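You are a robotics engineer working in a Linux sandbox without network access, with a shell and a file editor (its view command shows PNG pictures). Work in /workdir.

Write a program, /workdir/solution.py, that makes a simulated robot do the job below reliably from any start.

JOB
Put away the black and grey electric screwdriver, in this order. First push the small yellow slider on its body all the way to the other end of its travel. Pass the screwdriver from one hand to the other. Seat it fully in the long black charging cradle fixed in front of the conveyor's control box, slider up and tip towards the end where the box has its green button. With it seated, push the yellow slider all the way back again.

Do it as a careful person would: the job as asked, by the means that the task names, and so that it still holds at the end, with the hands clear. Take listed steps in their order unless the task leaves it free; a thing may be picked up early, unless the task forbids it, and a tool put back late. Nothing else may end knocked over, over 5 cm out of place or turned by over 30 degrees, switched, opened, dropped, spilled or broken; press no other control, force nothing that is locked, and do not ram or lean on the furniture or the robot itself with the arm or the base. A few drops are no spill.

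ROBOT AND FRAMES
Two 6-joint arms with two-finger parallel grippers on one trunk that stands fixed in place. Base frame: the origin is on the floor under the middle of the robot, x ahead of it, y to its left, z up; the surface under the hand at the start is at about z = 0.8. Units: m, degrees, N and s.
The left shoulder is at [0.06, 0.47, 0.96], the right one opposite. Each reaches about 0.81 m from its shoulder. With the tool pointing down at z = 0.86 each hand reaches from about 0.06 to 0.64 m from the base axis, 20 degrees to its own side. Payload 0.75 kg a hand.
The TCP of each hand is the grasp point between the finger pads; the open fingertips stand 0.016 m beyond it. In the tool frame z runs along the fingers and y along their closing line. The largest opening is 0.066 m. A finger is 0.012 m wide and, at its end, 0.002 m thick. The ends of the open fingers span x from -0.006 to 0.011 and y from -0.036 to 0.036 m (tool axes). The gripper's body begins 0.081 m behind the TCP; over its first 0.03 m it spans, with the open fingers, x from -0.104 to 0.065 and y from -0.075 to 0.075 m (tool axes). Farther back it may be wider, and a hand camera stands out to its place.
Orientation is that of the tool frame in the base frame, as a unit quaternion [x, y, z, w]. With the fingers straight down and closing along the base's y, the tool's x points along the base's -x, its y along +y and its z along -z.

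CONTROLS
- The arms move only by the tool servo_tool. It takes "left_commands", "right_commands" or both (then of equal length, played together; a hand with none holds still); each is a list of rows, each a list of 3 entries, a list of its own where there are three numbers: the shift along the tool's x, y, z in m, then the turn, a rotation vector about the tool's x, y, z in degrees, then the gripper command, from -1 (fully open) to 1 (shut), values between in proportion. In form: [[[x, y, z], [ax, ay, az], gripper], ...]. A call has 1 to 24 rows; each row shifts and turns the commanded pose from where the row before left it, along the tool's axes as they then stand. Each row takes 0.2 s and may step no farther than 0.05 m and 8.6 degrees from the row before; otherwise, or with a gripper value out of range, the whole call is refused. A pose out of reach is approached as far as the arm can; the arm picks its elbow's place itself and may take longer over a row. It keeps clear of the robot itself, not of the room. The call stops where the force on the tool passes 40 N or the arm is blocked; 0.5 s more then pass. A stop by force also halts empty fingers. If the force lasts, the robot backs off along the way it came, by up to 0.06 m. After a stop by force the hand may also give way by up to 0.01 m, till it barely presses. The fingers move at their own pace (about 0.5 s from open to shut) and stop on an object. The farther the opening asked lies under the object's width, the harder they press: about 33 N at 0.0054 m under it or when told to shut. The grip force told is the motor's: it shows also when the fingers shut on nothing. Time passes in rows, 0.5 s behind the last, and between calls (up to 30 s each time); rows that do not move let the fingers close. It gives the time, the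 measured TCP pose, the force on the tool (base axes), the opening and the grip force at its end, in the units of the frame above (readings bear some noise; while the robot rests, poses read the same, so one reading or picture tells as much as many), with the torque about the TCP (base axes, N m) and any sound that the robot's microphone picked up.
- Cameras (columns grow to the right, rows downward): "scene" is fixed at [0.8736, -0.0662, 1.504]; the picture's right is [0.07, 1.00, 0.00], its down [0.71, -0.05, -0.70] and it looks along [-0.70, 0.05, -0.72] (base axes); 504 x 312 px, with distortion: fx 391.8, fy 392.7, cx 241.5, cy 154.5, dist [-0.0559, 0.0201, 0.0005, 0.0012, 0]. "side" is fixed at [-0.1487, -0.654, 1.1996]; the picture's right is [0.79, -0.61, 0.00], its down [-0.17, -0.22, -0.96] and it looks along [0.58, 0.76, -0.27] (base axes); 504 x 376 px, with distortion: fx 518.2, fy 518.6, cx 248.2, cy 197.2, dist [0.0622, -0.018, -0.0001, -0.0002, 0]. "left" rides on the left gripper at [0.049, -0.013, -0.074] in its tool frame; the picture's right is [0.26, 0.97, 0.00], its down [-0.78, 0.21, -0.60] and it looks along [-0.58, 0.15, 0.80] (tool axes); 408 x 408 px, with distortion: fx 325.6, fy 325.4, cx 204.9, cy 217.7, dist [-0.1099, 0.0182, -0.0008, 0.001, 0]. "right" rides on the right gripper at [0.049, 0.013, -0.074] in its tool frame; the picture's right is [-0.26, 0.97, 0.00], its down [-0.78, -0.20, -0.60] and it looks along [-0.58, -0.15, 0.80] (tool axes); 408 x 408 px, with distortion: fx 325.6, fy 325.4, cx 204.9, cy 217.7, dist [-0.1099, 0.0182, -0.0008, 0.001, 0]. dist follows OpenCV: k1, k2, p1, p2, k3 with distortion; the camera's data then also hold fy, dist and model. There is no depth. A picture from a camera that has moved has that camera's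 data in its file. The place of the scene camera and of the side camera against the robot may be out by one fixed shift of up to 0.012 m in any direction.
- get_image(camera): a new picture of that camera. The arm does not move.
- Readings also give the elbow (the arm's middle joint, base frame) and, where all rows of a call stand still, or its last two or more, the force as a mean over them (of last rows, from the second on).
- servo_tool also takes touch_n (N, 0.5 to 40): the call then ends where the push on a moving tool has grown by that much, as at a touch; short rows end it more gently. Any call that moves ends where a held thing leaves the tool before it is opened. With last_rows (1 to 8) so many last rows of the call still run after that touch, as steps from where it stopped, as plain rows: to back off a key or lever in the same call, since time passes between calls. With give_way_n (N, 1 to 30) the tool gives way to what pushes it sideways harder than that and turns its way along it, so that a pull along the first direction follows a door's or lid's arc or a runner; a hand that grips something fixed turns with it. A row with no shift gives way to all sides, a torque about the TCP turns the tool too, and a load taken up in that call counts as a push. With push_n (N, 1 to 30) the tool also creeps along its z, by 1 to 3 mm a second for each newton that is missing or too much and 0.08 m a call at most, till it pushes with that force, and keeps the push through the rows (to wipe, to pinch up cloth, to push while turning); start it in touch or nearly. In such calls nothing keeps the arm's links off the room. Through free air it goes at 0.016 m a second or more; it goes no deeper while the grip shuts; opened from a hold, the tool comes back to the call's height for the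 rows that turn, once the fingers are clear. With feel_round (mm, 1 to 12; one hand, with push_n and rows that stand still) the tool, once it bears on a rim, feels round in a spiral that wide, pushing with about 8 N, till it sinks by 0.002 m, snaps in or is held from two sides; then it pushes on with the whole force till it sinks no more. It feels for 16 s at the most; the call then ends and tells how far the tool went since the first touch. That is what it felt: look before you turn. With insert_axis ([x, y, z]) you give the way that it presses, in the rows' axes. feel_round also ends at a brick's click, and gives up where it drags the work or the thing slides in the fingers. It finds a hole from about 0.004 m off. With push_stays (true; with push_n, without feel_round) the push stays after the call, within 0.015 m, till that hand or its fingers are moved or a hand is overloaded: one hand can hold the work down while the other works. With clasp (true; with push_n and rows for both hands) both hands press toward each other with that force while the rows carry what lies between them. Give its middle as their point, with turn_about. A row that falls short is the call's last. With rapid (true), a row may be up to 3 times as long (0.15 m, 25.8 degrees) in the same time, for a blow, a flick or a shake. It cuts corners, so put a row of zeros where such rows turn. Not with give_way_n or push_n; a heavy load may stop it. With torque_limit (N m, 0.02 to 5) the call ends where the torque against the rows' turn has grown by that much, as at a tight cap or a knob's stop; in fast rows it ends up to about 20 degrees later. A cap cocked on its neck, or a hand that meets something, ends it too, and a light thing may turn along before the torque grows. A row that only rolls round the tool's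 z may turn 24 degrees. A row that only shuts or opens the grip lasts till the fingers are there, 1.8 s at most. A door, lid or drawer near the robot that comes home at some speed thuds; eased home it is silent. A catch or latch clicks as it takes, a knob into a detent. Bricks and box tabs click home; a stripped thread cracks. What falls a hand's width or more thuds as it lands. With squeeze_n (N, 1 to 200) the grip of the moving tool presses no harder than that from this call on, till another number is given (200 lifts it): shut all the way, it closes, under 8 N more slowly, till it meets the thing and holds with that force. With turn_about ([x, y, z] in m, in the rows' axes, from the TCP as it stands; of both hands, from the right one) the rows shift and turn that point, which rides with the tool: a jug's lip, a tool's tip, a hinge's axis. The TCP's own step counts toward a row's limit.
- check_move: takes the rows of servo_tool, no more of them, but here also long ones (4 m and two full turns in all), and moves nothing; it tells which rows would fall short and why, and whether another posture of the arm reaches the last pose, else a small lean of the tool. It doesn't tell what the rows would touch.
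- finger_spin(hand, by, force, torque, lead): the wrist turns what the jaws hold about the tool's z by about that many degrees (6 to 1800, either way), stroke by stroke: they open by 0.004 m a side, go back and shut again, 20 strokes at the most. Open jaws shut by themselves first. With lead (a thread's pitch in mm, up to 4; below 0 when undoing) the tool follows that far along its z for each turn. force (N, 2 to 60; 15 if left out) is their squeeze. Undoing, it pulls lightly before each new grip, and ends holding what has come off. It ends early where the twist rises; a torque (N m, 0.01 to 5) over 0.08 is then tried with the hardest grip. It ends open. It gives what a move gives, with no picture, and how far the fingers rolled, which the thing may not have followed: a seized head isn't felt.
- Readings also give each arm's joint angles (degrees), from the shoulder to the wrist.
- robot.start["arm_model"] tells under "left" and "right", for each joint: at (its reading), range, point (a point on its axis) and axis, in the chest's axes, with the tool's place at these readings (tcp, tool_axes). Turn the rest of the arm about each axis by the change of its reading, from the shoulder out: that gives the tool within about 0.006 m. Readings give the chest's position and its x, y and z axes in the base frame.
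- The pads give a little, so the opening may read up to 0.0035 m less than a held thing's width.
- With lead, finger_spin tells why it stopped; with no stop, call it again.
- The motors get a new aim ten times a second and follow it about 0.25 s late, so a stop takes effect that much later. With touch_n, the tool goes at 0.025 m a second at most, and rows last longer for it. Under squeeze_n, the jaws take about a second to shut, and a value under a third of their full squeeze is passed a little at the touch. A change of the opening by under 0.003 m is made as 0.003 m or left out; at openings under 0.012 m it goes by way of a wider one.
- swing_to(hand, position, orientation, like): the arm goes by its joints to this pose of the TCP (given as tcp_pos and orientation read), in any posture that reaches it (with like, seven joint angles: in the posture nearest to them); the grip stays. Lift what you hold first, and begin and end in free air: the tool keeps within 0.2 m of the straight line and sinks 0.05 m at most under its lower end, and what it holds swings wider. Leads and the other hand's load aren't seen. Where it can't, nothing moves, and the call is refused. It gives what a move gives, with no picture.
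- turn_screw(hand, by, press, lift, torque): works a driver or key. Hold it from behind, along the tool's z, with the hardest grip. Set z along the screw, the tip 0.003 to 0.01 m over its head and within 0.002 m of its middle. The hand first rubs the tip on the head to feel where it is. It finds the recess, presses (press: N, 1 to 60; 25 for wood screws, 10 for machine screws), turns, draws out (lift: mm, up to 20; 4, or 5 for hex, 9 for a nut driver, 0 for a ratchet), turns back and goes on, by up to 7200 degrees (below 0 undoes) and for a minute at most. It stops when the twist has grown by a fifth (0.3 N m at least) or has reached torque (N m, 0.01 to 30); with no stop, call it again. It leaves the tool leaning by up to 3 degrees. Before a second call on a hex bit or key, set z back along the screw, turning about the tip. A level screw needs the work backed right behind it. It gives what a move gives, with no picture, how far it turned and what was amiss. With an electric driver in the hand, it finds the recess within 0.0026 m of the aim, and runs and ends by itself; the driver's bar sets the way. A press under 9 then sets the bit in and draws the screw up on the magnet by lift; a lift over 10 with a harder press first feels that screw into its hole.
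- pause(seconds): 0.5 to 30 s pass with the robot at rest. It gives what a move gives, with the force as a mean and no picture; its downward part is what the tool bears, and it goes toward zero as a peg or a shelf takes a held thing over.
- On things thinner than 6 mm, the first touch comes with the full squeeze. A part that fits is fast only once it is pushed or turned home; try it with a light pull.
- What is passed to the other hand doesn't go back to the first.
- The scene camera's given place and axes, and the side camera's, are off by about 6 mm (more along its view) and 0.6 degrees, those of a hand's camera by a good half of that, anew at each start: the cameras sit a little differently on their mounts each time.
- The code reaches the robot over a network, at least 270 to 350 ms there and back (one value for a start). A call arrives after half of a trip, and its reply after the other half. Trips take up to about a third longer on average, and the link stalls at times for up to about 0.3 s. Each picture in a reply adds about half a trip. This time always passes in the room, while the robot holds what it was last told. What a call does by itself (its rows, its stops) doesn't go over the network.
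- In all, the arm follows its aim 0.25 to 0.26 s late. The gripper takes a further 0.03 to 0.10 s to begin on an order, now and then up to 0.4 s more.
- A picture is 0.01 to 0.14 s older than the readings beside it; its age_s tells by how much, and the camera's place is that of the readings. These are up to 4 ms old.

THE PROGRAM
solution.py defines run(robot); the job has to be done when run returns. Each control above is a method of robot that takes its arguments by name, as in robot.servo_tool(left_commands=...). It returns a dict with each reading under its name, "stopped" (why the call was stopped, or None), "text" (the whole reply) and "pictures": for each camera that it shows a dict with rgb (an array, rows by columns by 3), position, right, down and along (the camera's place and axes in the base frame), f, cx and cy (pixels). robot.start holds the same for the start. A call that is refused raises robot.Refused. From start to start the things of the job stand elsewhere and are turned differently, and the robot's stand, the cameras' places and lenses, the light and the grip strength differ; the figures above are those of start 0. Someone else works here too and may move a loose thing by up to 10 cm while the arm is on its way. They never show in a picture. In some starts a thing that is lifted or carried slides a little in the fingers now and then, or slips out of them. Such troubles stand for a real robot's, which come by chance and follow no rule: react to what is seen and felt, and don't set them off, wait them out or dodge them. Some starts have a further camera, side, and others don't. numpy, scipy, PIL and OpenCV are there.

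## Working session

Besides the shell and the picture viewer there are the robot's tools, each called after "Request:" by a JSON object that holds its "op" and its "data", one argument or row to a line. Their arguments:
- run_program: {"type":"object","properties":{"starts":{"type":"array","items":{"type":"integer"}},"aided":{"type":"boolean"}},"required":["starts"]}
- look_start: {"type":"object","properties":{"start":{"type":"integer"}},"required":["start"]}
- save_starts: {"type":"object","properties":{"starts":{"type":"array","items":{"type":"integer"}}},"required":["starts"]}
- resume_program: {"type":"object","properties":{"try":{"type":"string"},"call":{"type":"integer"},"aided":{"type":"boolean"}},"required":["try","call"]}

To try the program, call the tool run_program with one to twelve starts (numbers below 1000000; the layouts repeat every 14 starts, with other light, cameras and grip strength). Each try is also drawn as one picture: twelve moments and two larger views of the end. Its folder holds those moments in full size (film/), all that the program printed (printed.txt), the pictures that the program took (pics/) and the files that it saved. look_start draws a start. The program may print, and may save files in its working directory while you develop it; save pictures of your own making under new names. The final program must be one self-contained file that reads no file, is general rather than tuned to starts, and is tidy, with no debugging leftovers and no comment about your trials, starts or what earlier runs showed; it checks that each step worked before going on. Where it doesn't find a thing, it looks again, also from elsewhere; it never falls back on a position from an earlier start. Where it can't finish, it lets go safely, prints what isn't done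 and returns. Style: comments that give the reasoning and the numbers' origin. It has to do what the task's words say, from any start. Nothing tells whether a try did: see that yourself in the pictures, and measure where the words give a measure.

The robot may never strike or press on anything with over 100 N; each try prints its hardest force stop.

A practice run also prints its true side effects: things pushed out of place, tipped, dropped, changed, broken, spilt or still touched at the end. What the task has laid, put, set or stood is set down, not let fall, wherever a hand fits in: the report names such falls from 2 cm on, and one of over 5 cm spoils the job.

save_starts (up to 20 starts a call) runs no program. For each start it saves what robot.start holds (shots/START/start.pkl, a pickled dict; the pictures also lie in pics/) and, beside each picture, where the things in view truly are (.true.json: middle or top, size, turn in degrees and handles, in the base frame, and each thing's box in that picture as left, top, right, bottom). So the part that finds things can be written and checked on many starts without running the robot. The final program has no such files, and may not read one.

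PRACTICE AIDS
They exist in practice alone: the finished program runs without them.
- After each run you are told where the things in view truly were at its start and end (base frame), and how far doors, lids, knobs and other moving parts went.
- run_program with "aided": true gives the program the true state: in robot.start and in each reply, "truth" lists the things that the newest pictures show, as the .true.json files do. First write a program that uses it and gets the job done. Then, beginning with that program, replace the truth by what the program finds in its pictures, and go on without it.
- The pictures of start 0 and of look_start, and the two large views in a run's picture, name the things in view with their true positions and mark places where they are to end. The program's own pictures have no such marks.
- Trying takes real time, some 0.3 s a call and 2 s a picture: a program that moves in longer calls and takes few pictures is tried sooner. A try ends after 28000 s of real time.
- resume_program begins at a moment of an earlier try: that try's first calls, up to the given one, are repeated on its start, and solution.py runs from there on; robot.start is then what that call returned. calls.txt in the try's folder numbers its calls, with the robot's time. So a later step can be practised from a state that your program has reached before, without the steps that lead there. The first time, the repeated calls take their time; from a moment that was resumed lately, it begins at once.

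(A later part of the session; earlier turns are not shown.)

```bash
cd /workdir/dev; cat src/3_arm.py; cat devlog.py; cat tr.sh
```

```text
# ---------------------------------------------------------------- the arms

JOINTS = [0, 1, 3, 4, 5, 6]     # of the seven angles read, the third stands for no real joint


def trail(joints, way):
    """Degrees by which each joint trails its aim while it moves the given way.

    Measured on the arms as aim less reading. It is the gears' friction, which at the
    shoulder grows with the arm's weight on it, that is with the sine of its angle.
    """
    out = np.sin(np.radians(joints[1]))
    return np.where(way > 0, [0.12, 0.62, 0.2 + 0.4 * out, 0.12, 0.2, 0.15],
                    [-0.12, -1.0 - 1.5 * out, -0.55 + 0.4 * out, -0.12, -0.3, -0.15])


class Arm:
    """One arm, its gripper and its camera."""

    def __init__(self, robot, name):
        self.robot, self.name = robot, name
        start = robot.start
        model = start["arm_model"][name]
        chest = frame(square(start["chest axes"]), start["chest position"])
        self.zero = np.array(model["at"])[JOINTS]
        self.limits = np.array(model["range"])[JOINTS].T
        self.points = at(chest, model["point"])[JOINTS]
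        self.axes = unit(np.array(model["axis"])[JOINTS] @ chest[:3, :3].T)
        self.tool_at_zero = chest @ frame(square(model["tool_axes"]), model["tcp"])
        self.shoulder = self.points[0]
        self.side = np.sign(self.shoulder[1])
        self.lead = np.zeros(6)     # how far each joint's aim now lies ahead of the joint
        self.tilt = np.eye(3)       # turns the attitude that the motors tell into the true one
        self.grip = -1.0
        self.load = None            # the screwdriver's pose in the tool frame while it is held
        self.other = None
        self.read(start)
        picture = Picture(start["pictures"][name])
        self.gain = picture.gain
        self.mount = self.told_mount = inv(self.told) @ picture.pose
        self.mount_support = 0.0

    def read(self, reply):
        self.reply = reply
        self.width = reply[self.name + "_width"]
        self.stand_at(frame(Rotation.from_quat(reply[self.name + "_orientation"]).as_matrix(),
                            reply[self.name + "_tcp_pos"]), np.array(reply[self.name + "_joint angles"])[JOINTS])

    def stand_at(self, told, near):
        """Note the pose that the motors tell. It gives finer angles than those read, which are rounded."""
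        self.told, self.joints = told, self.solve(told, near)

    @property
    def pose(self):
        return frame(self.tilt @ self.told[:3, :3], self.told[:3, 3])

    def as_told(self, pose):
        return frame(self.tilt.T @ pose[:3, :3], pose[:3, 3])

    @property
    def holding(self):
        """The 38 mm body reads up to 3.5 mm less in the pads, and less again off its widest line."""
        return self.grip > 0.9 and 0.026 < self.width < 0.046

    def level_by(self, seen):
        """Learn the tool's true tilt from a thing that lies level, and give that thing's corrected pose.

        The readings are off by up to 6 degrees; a larger roll is the thing's own, and then only its axis counts.
        """
        relative = inv(self.pose) @ seen
        up = (seen if abs(roll_of(seen)) < 7 else upright(seen))[:3, 2]
        self.tilt = cv2.Rodrigues(np.cross(up, Z))[0] @ self.tilt
        return self.pose @ relative

    def forward(self, joints):
        """The tool's pose at these joint angles, and its Jacobian."""
        rotation, place = np.eye(3), np.zeros(3)
        axes, points = [], []
        for axis, point, angle in zip(self.axes, self.points, np.radians(joints - self.zero)):
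            axes.append(rotation @ axis)
            points.append(rotation @ point + place)
            rotation = rotation @ cv2.Rodrigues(axis * angle)[0]
            place = points[-1] - rotation @ point
        tool = frame(rotation, place) @ self.tool_at_zero
        return tool, np.hstack([np.cross(axes, tool[:3, 3] - np.array(points)), axes]).T

    def solve(self, goal, joints):
        """Joint angles for a told pose, by damped Newton steps from the given ones."""
        for _ in range(30):
            tool, slope = self.forward(joints)
            miss = np.r_[goal[:3, 3] - tool[:3, 3], cv2.Rodrigues(goal[:3, :3] @ tool[:3, :3].T)[0].ravel()]
            if norm(miss) < 2e-5:
                break
            step = np.linalg.solve(slope.T @ slope + 1e-4 * np.eye(6), slope.T @ miss)
            joints = joints + np.degrees(step) / max(1, 2 * np.abs(step).max())
        return joints

    def slack(self, joints):
        """Degrees to spare before a joint's end, a straight elbow or a straight wrist."""
        return min((joints - self.limits[0]).min() - 3, (self.limits[1] - joints).min() - 3,
                   joints[2] - 34, joints[4] - 4)

    def posture(self, pose):
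        """Joint angles for a pose with the elbow up and the wrist bent down, or None."""
        goal = self.as_told(pose)
        seed = np.array([-self.side * heading(at(goal, -WRIST * Z) - self.shoulder), 20, 75, 0, 75, 0])
        seed[5] = heading(self.forward(seed)[0][:3, :3].T @ goal[:3, 0]) * -self.side
        joints = wrap(self.solve(goal, seed))
        reached = norm(six_of(inv(goal) @ self.forward(joints)[0])) < 1e-3
        return joints if reached and self.slack(joints) > 0 else None

    def reaches(self, poses, spare):
        postures = (self.posture(pose) for pose in poses)
        return all(joints is not None and self.slack(joints) > spare for joints in postures)

    def plan(self, pose, speed):
        """Joint angles row by row along the straight way to a pose, speeding up and slowing down."""
        end = self.posture(pose)
        if end is None:
            raise Trouble(f"the {self.name} arm does not reach {np.round(pose[:3, 3], 3)}")
        way = six_of(inv(self.told) @ self.as_told(pose))
        angle = max(np.degrees(norm(way[3:])), np.abs(end - self.joints).max())
        count = int(np.ceil(1.3 * max(norm(way[:3]) / (0.2 * speed), angle / min(6, 60 * speed), 1.5)))
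        pace = np.minimum(np.minimum(np.arange(count), np.arange(count)[::-1]) + 0.5, 0.23 * count)
        parts = np.cumsum(pace) / pace.sum()
        path = [self.joints]
        for part in parts:
            path.append(self.solve(self.told @ nudge(part * way), path[-1]))
        if np.abs(path[-1] - end).max() > 1 or min(map(self.slack, path)) < -10:
            # The shortest turn runs into a joint's end, so the joints choose the attitudes on the way.
            trace("JOINTWAY", self.name, self.joints, end)
            path = [self.joints]
            for part in parts:
                joints = self.joints + part * (end - self.joints)
                straight = self.solve(frame(self.forward(joints)[0][:3, :3], at(self.told, part * way[:3])), joints)
                path.append(straight if self.slack(straight) > -10 else joints)

    def send(self, rows):
        for first in range(0, len(rows), 24):
            try:
                reply = self.robot.servo_tool(**{self.name + "_commands": rows[first:first + 24]})
            except self.robot.Refused as refusal:
                raise Trouble(f"a move of the {self.name} arm was refused: {refusal}") from refusal
            self.read(reply)
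            self.other.read(reply)
            if reply["stopped"]:
                self.lead[:] = 0    # a stop puts the aim back on the measured pose
                raise Trouble(reply["stopped"])

    def play(self, path):
        """Follow a path with each joint's aim ahead of it by that joint's friction."""
        lead = self.lead
        last, mark, rows = self.forward(path[0] + lead)[0], path[0], []
        for index, joints in enumerate(path[1:], 1):
            ahead = path[min(index + 3, len(path) - 1)] - mark
            moving = np.abs(ahead) > 0.06
            lead = np.where(moving, trail(joints, ahead), lead)
            mark = np.where(moving, joints, mark)
            tool = self.forward(joints + lead)[0]
            step = six_of(inv(last) @ tool)
            rows.append([step[:3].tolist(), np.degrees(step[3:]).tolist(), self.grip])
            last = tool
        self.send(rows + [[[0, 0, 0], [0, 0, 0], self.grip]] * 3)     # the soft arm needs 0.6 s to settle
        trace("play", self.name, len(rows), "dq", path[-1] - path[0], "short", (path[-1] - self.joints)[:3], "mm", 1000 * (self.forward(path[-1])[0] - self.told)[:3, 3], self.reply[self.name + "_wrist_force"], round(self.joints[2]))
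        stuck = np.abs(self.joints - path[0]) < 0.08
        wound = np.clip(lead + path[-1] - self.joints, trail(self.joints, -1), trail(self.joints, 1))
        self.lead = np.where(stuck, wound, lead)

    def move(self, pose, speed=0.15, within=np.inf):
        """Go to a pose, and correct what is left until it is `within` that distance.

        A correction that does not move the hand only presses it on something, so it is the last.
        """
        self.play(self.plan(pose, speed))
        for _ in range(4):
            before = self.pose
            if norm((pose - before)[:3, 3]) < within:
                break
            self.play(self.plan(pose, 0.03))
            if norm((self.pose - before)[:3, 3]) < 0.3 * norm((pose - before)[:3, 3]):
                break

    def set_fingers(self, width):
        self.grip, self.load = float(1 - 2 * width / OPEN), None
        self.send([[[0, 0, 0], [0, 0, 0], self.grip]] * 2)

    def look(self):
        """A picture from the hand's camera, with the fingers masked and the camera's true place."""
        picture = Picture(self.robot.get_image(camera=self.name)["pictures"][self.name], self.gain)
        self.stand_at(picture.pose @ inv(self.told_mount), self.joints)
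        if self.mount_support < 0.97 and self.width > OPEN - 0.001:
            fit = fit_mount(picture, self.mount, OPEN)
            if fit.support > max(self.mount_support, 0.5):
                self.mount, self.mount_support = inv(fit.pose), fit.support
                trace("mount", self.name, fit.support, 1000 * six_of(inv(self.told_mount) @ self.mount))
        picture.pose = self.pose @ self.mount
        picture.free = 1 - picture.cover([at(inv(self.mount), solid) for solid in finger_solids(self.width)], 4)
        return picture


# ---- development only
import pickle as _pickle
_LOG = []
def trace(*a):
    with np.printoptions(precision=2, suppress=True, linewidth=250):
        _LOG.append(("trace", " ".join(str(round(float(x), 4)) if isinstance(x, (float, np.floating)) else str(x) for x in a)))
class _Spy:
    def __init__(s, r): s._r = r; s.start = r.start; s.Refused = r.Refused
    def __getattr__(s, n):
        def f(**k):
            r = getattr(s._r, n)(**k); _LOG.append((n, k, r))
            if r.get("stopped"): trace("STOPPED", r["stopped"])
            for l in r["text"].split("\n"):
                if "sound" in l or "heard" in l: trace("SOUND", l)
            return r
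        return f
def truth(r, tag=""):
    T = {t["name"]: t for t in r.get("truth", [])}
    if "electric screwdriver" in T:
        d = T["electric screwdriver"]; s = T.get("screwdriver direction slider", {})
        return f"| TRUE {d['centre']} y{d['yaw']} t{d['tilt']} s{s.get('now')}"
    return ""
def show(p): return "(%.1f %.1f %.1f h%.1f s%.1f r%.1f)" % (*(1000 * p[:3, 3]), heading(p[:, 0]), slope_of(p), roll_of(p))
_PICS = []
def keep_picture(tag, arm, pic, guess):
    import inspect
    tag = [f.function for f in inspect.stack()[1:6] if f.function not in ("see", "keep_in_sight", "<lambda>")][0]
    _PICS.append(("%d%s" % (sum(e[0] != "trace" for e in _LOG), tag), arm.name, pic.data, arm.gain, pic.pose, arm.mount, arm.width, guess, pic.murky))
_run = run
def run(robot):
    try: _run(_Spy(robot))
    finally:
        _pickle.dump((robot.start, _LOG), open("log.pkl", "wb"))
        _pickle.dump(_PICS, open("pics.pkl", "wb"))
        n = 0; out = []
        for e in _LOG:
            if e[0] == "trace": out.append("%d %s" % (n, e[1]))
            else: n += 1
        open("trace.txt", "w").write("\n".join(out) + "\n")
#!/bin/sh
# tr.sh run pattern
grep -E "$2" /workdir/runs/$1/trace.txt | sed 's/np.float64//g' | cut -c1-${3:-170}
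```

```bash
cd /workdir/dev; head -c 29000 src/4_job.py
```

```text
# ---------------------------------------------------------------- the job

MIDDLE = np.array([0.36, 0.0, TABLE + RADIUS])  # free table, where both arms work with a bent elbow
LIFT = 0.027        # carrying height: it clears the cradle's 20 mm posts, and a slip is only a short fall
NARROW = 0.05       # an opening that frees the 38 mm body yet misses the box, 46 mm from the cradle's axis
ATTEMPTS = 10       # each slip, or thing moved at the last moment, costs one


def attitude(station, height, lean=0, roll=0, spin=0, point=FINGERTIP * X):
    """A tool pose in the screwdriver's frame that puts a `point` of the tool `height` over the axis.

    Without angles the fingers point down and close across the body. The hand leans towards
    the tip, rolls about the body's axis and spins about its own fingers.
    """
    return (shift(station * X) @ turn(X, roll) @ shift(height * Z) @ turn(Y, lean) @ turn(X, 180) @ turn(Z, spin)
            @ shift(-point))


# The body pivots in the pads unless it is held within about 30 mm of its middle. So the two grips lie
# only 46 mm apart, and the hands lean apart by 28 degrees each, which leaves 20 mm between their cameras.

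def giving_grip(roll=0):
    """The left hand's grip. It is higher when rolled, to keep the lower fingertip off the table."""
    return attitude(0.019, 0.004 + 0.0002 * abs(roll), 28, roll)


def seating_grip(roll=-12):
    """The right hand's grip: between the cradle's two pairs of posts, and rolled away from the box."""
    return attitude(-0.027, 0.006, -28, roll)


def housing_view():
    """Like the seating grip, but above and ahead: over the black cradle only the grey housing can be measured."""
    return attitude(0.003, 0.06, -33, -12)


def raised(pose, height):
    return shift(height * Z) @ pose


def apart(pose, other):
    """The distance between two poses, with a turn counted as the sweep of the body's ends, 0.1 m out."""
    return norm(six_of(inv(pose) @ other) * [1, 1, 1, 0.1, 0.1, 0.1])


class Awkward(Trouble):
    """The screwdriver has to be laid differently before this step."""


class Job:
    def __init__(self, robot):
        self.robot = robot
        self.left, self.right = Arm(robot, "left"), Arm(robot, "right")
        self.left.other, self.right.other = self.right, self.left
        self.cradle = None          # its pose, as the right arm measured it
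        self.cradle_tilt = None     # that hand's tilt as it was learnt there
        self.driver = None          # the screwdriver's pose when last seen
        self.slider = None          # the slider's place along the body in that picture, if it showed
        self.home = None            # the end of its travel where the slider stood at first
        self.pushed = self.passed = self.seated = self.returning = self.returned = False

    # ------------------------------------------------------------ getting about

    def rise(self, arm):
        """Go up to where the fingertips pass over the box's buttons (68 mm high); at full reach, also inward."""
        missing = TABLE + 0.11 - arm.pose[2, 3]
        inward = unit((arm.shoulder - arm.pose[:3, 3]) * [1, 1, 0])
        for back in (0, 0.02, 0.04, 0.06):
            pose = shift(back * inward + missing * Z) @ arm.pose
            if missing > 0.02 and arm.reaches([pose], 0):
                arm.move(pose, 0.1)
                return

    def go_over(self, arm, pose):
        if apart(arm.pose, pose) > 0.08:
            self.rise(arm)
        arm.move(pose)

    def park(self, arm):
        """Wait on the arm's own side, out of the other's way and of the cameras' view."""
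        pose = shift([0.3, 0.36 * arm.side, 1.0]) @ turn(Y, 180)
        if norm((pose - arm.pose)[:3, 3]) > 0.03:
            self.rise(arm)
            arm.move(pose, 0.2)

    # ------------------------------------------------------------ looking

    def peer_at(self, arm, place):
        """A picture of a place on the table, which the hand's slanting camera has in view from 0.17 m up."""
        self.rise(arm)
        inward = shift([place[0], place[1], TABLE]) @ turn(Z, heading(arm.shoulder - place))
        for back in np.arange(0.03, 0.3, 0.03):
            pose = inward @ attitude(back, 0.17)
            if arm.reaches([pose], 5):
                arm.move(pose, 0.2)
                break
        return arm.look()

    def search(self, arm, spot, confirm, what):
        """Follow up what any camera suggests, the likeliest first; then scan the table with the hand."""
        self.park(arm.other)
        fixed = [name for name in ("scene", "side") if name in self.robot.start["pictures"]]
        pictures = [Picture(self.robot.get_image(camera=name)["pictures"][name]) for name in fixed]
        hints = sorted(map(spot, pictures + [arm.look(), arm.other.look()]), key=lambda hint: -hint[0])
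        trace("hints", [(round(float(s), 2), p[:3, 3]) for s, p in hints if p is not None])
        places = [pose[:3, 3] for score, pose in hints if score > 0.35]
        for place in places + list(box([0.5, 0.33], np.array([0.35, 0.15, -0.05, -0.2]) * arm.side, [TABLE])):
            score, pose = spot(self.peer_at(arm, place))
            trace("peer", place, score)
            if score > 0.3 and confirm(pose):
                return
        raise Trouble(f"the {what} was not found")

    def find_driver(self, arm):
        if self.driver is None:
            self.search(arm, spot_driver, lambda pose: self.see(arm, pose), "screwdriver")

    def see_cradle(self, guess):
        """Measure the cradle from the posture in which it will be filled, so that the arm's errors cancel."""
        arm = self.right
        for height in (0.1, 0.06):
            views = (guess @ attitude(-0.027, RADIUS + height, -28, roll) for roll in (-12, -18, -24, -30))
            view = next((view for view in views if arm.reaches([view], 12)), None)
            if view is None:
                return False
            arm.move(view)
            picture = arm.look()
            keep_picture("cradle", arm, picture, guess)
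            fit = fit_cradle(picture, inv(picture.pose) @ guess)
            if fit is None or not fit.sure:
                return False
            trace("cradle", fit.support, fit.count, show(picture.pose @ fit.pose))
            guess = arm.level_by(picture.pose @ fit.pose)
        self.cradle = shift(guess[:3, 3]) @ turn(Z, heading(guess[:3, 0]))
        self.cradle_tilt = arm.tilt
        return True

    def see(self, arm, guess=None, lying=True):
        """Measure the screwdriver and its slider with this hand's camera. False if it isn't there."""
        picture = arm.look()
        to_camera = inv(picture.pose)
        picture.murky = picture.cover([at(to_camera @ self.cradle, solid) for solid in POSTS + [PLATE, END_WALL]], 8)
        keep_picture("see", arm, picture, self.driver if guess is None else guess)
        fit = fit_driver(picture, to_camera @ (self.driver if guess is None else guess))
        if lying and not fit.sure:
            trace("unsure", fit.support, fit.count, fit.slider)
            score, guess = spot_driver(picture)
            if score > 0.3:
                fit = fit_driver(picture, to_camera @ guess)
        trace("see", arm.name, "OK" if fit.sure else "FAIL", round(fit.support, 2), fit.count, "slider", fit.slider, show(picture.pose @ fit.pose), "tip", 1000 * at(inv(picture.pose @ fit.pose) @ arm.pose, FINGERTIP), truth(arm.reply))
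        if fit.sure:
            self.driver, self.slider = picture.pose @ fit.pose, fit.slider
            if lying and self.slider and not self.by_cradle() and abs(slope_of(self.driver)) < 7:
                self.driver = arm.level_by(self.driver)
        return fit.sure

    def keep_in_sight(self, arm, lying=True):
        """Measure it again from nearer by. Two views agree within 15 mm unless it has been moved."""
        before = self.driver
        if not self.see(arm, lying=lying) or norm(at(self.driver, 0.03 * X) - at(before, 0.03 * X)) > 0.015:
            raise Trouble("the screwdriver is no longer where it was")

    def hover(self, arm, options):
        """Bring the hand over the screwdriver, following it if it is moved meanwhile.

        `options` yields ways of going about a step, each with the poses that it needs; the first
        of these is the one to look from. The first way that the arm can do with ease is returned.
        """
        self.park(arm.other)
        for _ in range(6):
            self.find_driver(arm)
            before = self.driver
            choice = next(((option, poses[0]) for spare in (12, 3) for option, poses in options()
                           if arm.reaches(poses, spare)), None)
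            if choice is None:
                raise Awkward(f"the {arm.name} hand cannot get at the screwdriver")
            option, view = choice
            self.go_over(arm, view)
            if not self.see(arm):
                self.driver = None
            elif apart(upright(before), upright(self.driver)) < 0.02:
                return option
        raise Trouble("the screwdriver could not be kept in sight")

    def by_cradle(self):
        """Whether any of the body is over the cradle's plate or against it."""
        body = at(inv(self.cradle) @ self.driver, np.linspace(REAR, NOSE, 8)[:, None] * X)
        return ((np.abs(body[:, 0] - PLATE_ENDS.mean()) < 0.12) & (np.abs(body[:, 1]) < PLATE_SIDE + RADIUS)).any()

    def check_seat(self):
        """Look into the cradle much as it was measured, so that the arm's errors cancel; failing that, from the side.

        Resting on the end wall or on a post, the body is at least 10 mm out of place.
        """
        arm, self.seated = self.right, False
        arm.tilt = self.cradle_tilt
        seat = self.cradle @ shift(RADIUS * Z)
        self.go_over(arm, seat @ housing_view())
        if not self.see(arm, seat) or self.slider is None:
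            self.driver = seat
            self.face_slider(arm, self.home)
        off = inv(seat) @ self.driver
        along, aside, up = np.abs(at(off, SLIDER_FRONT * X) - SLIDER_FRONT * X)
        trace("seat?", 1000 * (at(off, SLIDER_FRONT * X) - SLIDER_FRONT * X), show(off), truth(arm.reply))
        self.seated = (along < 0.007 and aside < 0.007 and up < 0.009
                       and abs(heading(off[:, 0])) < 6 and abs(slope_of(off)) < 6 and abs(roll_of(off)) < 10)
        if not self.seated:
            raise Trouble("the screwdriver does not lie in its seat")

    # ------------------------------------------------------------ the slider

    def slider_end(self):
        """The end of its travel at which the slider was last seen; it is measured to about 1 mm."""
        ends = [end for end in (SLIDER_FRONT, SLIDER_REAR) if self.slider and abs(self.slider - end) < 0.003]
        return ends[0] if ends else None

    def poke(self, end, option, travel, height):
        """The tool's pose for pushing the slider towards `end` with the flat of the shut fingers.

        `travel` counts from the first touch, with 2.5 mm for the fingers' thickness, and `height`
        from the body's top to the lower corner of the 9.4 mm wide fingertips.
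        """
        lean, roll, spin = option
        way = np.sign(end - other_end(end))
        top = at(self.driver, [other_end(end) + way * (travel - SLIDER_HALF - 0.0025), 0, RADIUS])
        height += 0.0047 * abs(np.sin(np.radians(roll)))
        return (raised(frame(upright(self.driver)[:3, :3], top), height)
                @ attitude(0, 0, -way * lean, roll, spin, FINGERTIP))

    def face_slider(self, arm, end):
        """Hover ready for a push towards `end`. Rolling the hand towards its shoulder adds reach."""
        def options():
            inward = np.sign(at(inv(upright(self.driver)), arm.shoulder)[1])
            for leans in ((20, 30, 5), (-10, -20)):
                for roll, lean in product((0, 8, 16, 24, -16), leans):
                    option = lean, -inward * roll, -inward * 90
                    yield option, [self.poke(end, option, -0.007, 0.06), self.poke(end, option, TRAVEL, 0)]

        option = self.hover(arm, options)
        if self.slider is None:     # then it is on the side that faces away from the camera
            eye = (inv(self.driver) @ arm.pose @ arm.mount)[:3, 3]
            self.driver = self.driver @ turn(X, np.degrees(np.arctan2(eye[1], -eye[2])))
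        if abs(roll_of(self.driver)) > 15:
            raise Awkward("the slider does not face up")
        return option

    def push_slider(self, arm, end):
        """Push the slider until a picture shows it at `end`.

        It takes less force than sliding the whole screwdriver, so nothing has to hold that. The slider
        stands 5.3 mm proud and the hand's height is known to 3 mm: after a miss the fingers go lower.
        """
        for clearance in (0.002, 0.001, 0.0, -0.001, -0.002):
            fingers = partial(self.poke, end, self.face_slider(arm, end))
            if self.slider_end() == end:
                return
            arm.move(fingers(-0.007, 0.022), 0.08)
            self.keep_in_sight(arm)
            arm.set_fingers(0)
            arm.move(fingers(-0.006, 0.008), 0.04)
            arm.move(fingers(-0.005, clearance), 0.03)
            way = np.sign(end - other_end(end)) * self.driver[:3, 0]
            # The arm yields by about 7 mm a newton, so go on from where it has really got to, 3 mm at a time,
            # until the slider clicks over.
            for step in range(10):
                off = at(arm.pose, FINGERTIP) - at(fingers(0, 0), FINGERTIP)
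                travel = way @ off
                trace("push", 1000 * travel, 1000 * off[2], truth(arm.reply))
                if "click" in arm.reply["text"] or travel > TRAVEL:
                    break
                if step == 1:       # fingers that still stand high rest on the body, and must not press on it
                    clearance = max(clearance, off[2])
                arm.move(fingers(max(travel, -0.004) + 0.003, clearance), 0.02)
            arm.move(fingers(travel - 0.008, 0.03), 0.05, within=0.008)
            arm.set_fingers(OPEN)
            if self.see(arm) and self.slider_end() == end:
                return
        raise Trouble("the slider did not go over")

    # ------------------------------------------------------------ holding

    def pick(self, arm, grips):
        """Take the lying screwdriver in the first of these grips that the arm can do."""
        def over(grip, height):
            return raised(upright(self.driver) @ grip, height)

        def options():
            for grip in grips:
                if self.by_cradle() and arm is self.right:
                    yield grip, [over(housing_view(), 0), over(grip, 0.035), over(grip, 0)]
                yield grip, [over(grip, 0.06), over(grip, 0)]

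        grip = self.hover(arm, options)
        if self.by_cradle():
            arm.set_fingers(NARROW)
            arm.move(over(grip, 0.035), 0.08, within=0.003)
        else:
            arm.move(over(grip, 0.035), 0.08)
            self.keep_in_sight(arm)
        arm.move(over(grip, 0), 0.05, within=0.0025)
        self.take_hold(arm)

    def take_hold(self, arm):
        arm.set_fingers(0)
        trace("width", arm.width)
        if not arm.holding:
            raise Trouble(f"the {arm.name} hand did not get hold of the screwdriver")
        if not self.by_cradle():
            self.see(arm, lying=False)      # closing has drawn it to the middle of the fingers
        arm.load = inv(arm.pose) @ self.driver

    def lift(self, arm):
        """Raise the held screwdriver straight up to its carrying height."""
        self.driver = arm.pose @ arm.load
        floor = self.cradle[2, 3] if self.by_cradle() else TABLE
        missing = floor + RADIUS + LIFT - self.driver[2, 3]
        if missing > 0.015:     # less than that is the error of a height, and means that it is up already
            arm.move(raised(arm.pose, max(missing, LIFT)), 0.05, within=0.006)

    def carry(self, arm, goal):
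        self.lift(arm)
        arm.move(goal @ inv(arm.load), 0.08, within=0.004)
        self.check_hold(arm)

    def check_hold(self, arm):
        """See how the screwdriver now sits in the hand, where it may have slid."""
        if not arm.holding:
            raise Trouble(f"the screwdriver slipped out of the {arm.name} hand")
        if not self.see(arm, arm.pose @ arm.load, lying=False):
            raise Trouble(f"the screwdriver does not sit as it did in the {arm.name} hand")
        trace("slid", six_of(inv(arm.pose @ arm.load) @ self.driver) * [1000, 1000, 1000, 57, 57, 57], arm.width)
        arm.load = inv(arm.pose) @ self.driver

    def meeting(self):
        """Where the hands meet. The screwdriver already heads like the cradle there."""
        return shift(MIDDLE) @ turn(Z, heading(self.cradle[:, 0]))

    def hand_over(self):
        left, right = self.left, self.right
        self.carry(left, raised(self.meeting(), LIFT))
        # From above, the right hand's camera would meet the left one's. So it comes down over the
        # handle's rear end and slides along the handle to its grip.
        right.move(raised(self.driver @ shift(-0.085 * X) @ seating_grip(), 0.07))
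        right.move(raised(self.driver @ shift(-0.055 * X) @ seating_grip(), 0.04), 0.08)
        self.see(right, lying=False)
        right.move(self.driver @ shift(-0.045 * X) @ seating_grip(), 0.06, within=0.004)
        self.keep_in_sight(right, lying=False)
        right.move(self.driver @ seating_grip(), 0.05, within=0.0025)
        self.keep_in_sight(right, lying=False)
        if not left.holding:
            raise Trouble("the screwdriver slipped out of the left hand")
        self.take_hold(right)
        try:
            left.set_fingers(OPEN)
        finally:
            self.passed = right.holding
        self.withdraw(left)
        self.park(left)
        self.check_hold(right)

    def seat(self):
        arm = self.right
        arm.tilt = self.cradle_tilt
        seat = self.cradle @ shift([-0.001, 0, RADIUS])     # the last push draws it forward by 1 to 3 mm
        # The black handle cannot be measured over the black plate, so the last check is made beside it.
        self.carry(arm, seat @ shift([0, 0.08, 0.033]))
        arm.move(raised(seat, 0.038) @ inv(arm.load), 0.06, within=0.0025)      # 18 mm over the posts
        arm.move(raised(seat, -0.003) @ inv(arm.load), 0.03)
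        trace("lowered", show(inv(seat) @ arm.pose @ arm.load), truth(arm.reply))
        arm.set_fingers(NARROW)
        arm.move(raised(arm.pose, 0.06), 0.05)
        arm.set_fingers(OPEN)
        self.returning = False

    # ------------------------------------------------------------ putting things right

    def withdraw(self, arm):
        """Take a hand away from the screwdriver and from the other hand, and open it."""
        if 0.004 < arm.width < NARROW - 0.003:      # fingers shut on nothing stay shut until they are clear
            arm.set_fingers(NARROW)
        if norm((arm.pose - arm.other.pose)[:3, 3]) < 0.12:
            away = -0.07 * arm.pose[:3, 2] if arm is self.left else 0.008 * Z - 0.08 * self.cradle[:3, 0]
            arm.move(shift(away) @ arm.pose, 0.07)
        self.rise(arm)
        if arm.width < OPEN - 0.003:
            arm.set_fingers(OPEN)

    def set_down(self, arm, unroll=0):
        """Lay the held screwdriver in the middle, heading as nearly like the cradle as the arm allows."""
        self.park(arm.other)
        roll = roll_of(arm.pose @ arm.load) - unroll
        poses = [self.meeting() @ turn(Z, swing) @ turn(X, roll) @ inv(arm.load)
                 for swing in sorted(range(-180, 180, 30), key=abs)]
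        pose = next((pose for pose in poses if arm.reaches([pose], 5)), poses[0])
        self.lift(arm)
        arm.move(raised(pose, LIFT), 0.08, within=0.006)
        arm.move(raised(pose, -0.003), 0.03)
        self.withdraw(arm)

    def let_go(self):
        """From any state, end with the screwdriver lying and both hands open and up."""
        carrier = next((arm for arm in (self.left, self.right) if arm.holding and arm.load is not None), None)
        for arm in (self.right, self.left):
            if arm is not carrier:
                self.withdraw(arm)
        if carrier:
            self.set_down(carrier)
        self.driver = None

    def lay_out(self):
        """Fetch the screwdriver to the middle, and roll it towards slider up.

        A hand rolled by more than 20 degrees meets the table, so one grip unrolls it by 40 at most.
        """
        self.seated = False
        half = np.clip(roll_of(self.driver) / 2, -20, 20)
        grips = [attitude(-0.005, 0.008, lean, half + roll, spin)
                 for roll in (0, -20, 20) if abs(half + roll) < 25
                 for lean in (0, 20, -20, 40, -40) for spin in (0, 180)]
        arm = self.right if self.passed else self.left
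        try:
            self.pick(arm, grips)
        except Awkward:
            arm = self.right
            self.pick(arm, grips)
        self.set_down(arm, 2 * half)

    # ------------------------------------------------------------ the steps in their order

    def work(self):
        """Do the steps that are still open, from wherever the screwdriver lies.

        Only the right arm reaches the cradle, so the left one begins. After the pass it stays away.
        """
        left, right = self.left, self.right
        if self.cradle is None:
            self.search(right, spot_cradle, self.see_cradle, "cradle")
        if self.home is None:
            self.face_slider(left, SLIDER_REAR)
            self.home = min((SLIDER_FRONT, SLIDER_REAR), key=lambda end: abs(self.slider - end))
        if not self.passed:
            self.push_slider(left, other_end(self.home))
            self.pushed = True
            self.pick(left, [giving_grip(roll) for roll in (0, 8, -8, 16, -16)])
            self.hand_over()
            self.seat()
        elif not self.seated:
            self.face_slider(right, self.home)
            self.pick(right, [seating_grip(roll) for roll in (-12, -18)])
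            self.seat()
        self.check_seat()
        if self.slider_end() == self.home and not self.returning:       # a jolt has thrown it back early
            self.push_slider(right, other_end(self.home))
        self.returning = True
        self.push_slider(right, self.home)
        self.check_seat()
        self.returned = self.slider_end() == self.home

    def report(self):
        steps = {"push the slider over": self.pushed, "pass the screwdriver to the other hand": self.passed,
                 "seat it in the cradle": self.seated, "push the slider back": self.returned}
        left_open = [step for step, done in steps.items() if not done]
        print("Not done: " + "; ".join(left_open) if left_open else "Done.")


def run(robot):
    job = Job(robot)
    for _ in range(ATTEMPTS):
        try:
            job.let_go()
            try:
                job.work()
            except Awkward as trouble:
                print(f"Laying the screwdriver out anew: {trouble}")
                trace("AWKWARD", trouble, truth(job.left.reply))
                job.lay_out()
        except Trouble as trouble:
            print(f"Starting over from where things are: {trouble}")
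            trace("TROUBLE", trouble, truth(job.left.reply))
        if job.returned:
            break
    for _ in range(3):      # a slip on the way cuts this short, too
        try:
            job.let_go()
            job.park(job.right)
            job.park(job.left)
            break
        except Trouble as trouble:
            print(f"While clearing the hands: {trouble}")
    job.report()
```

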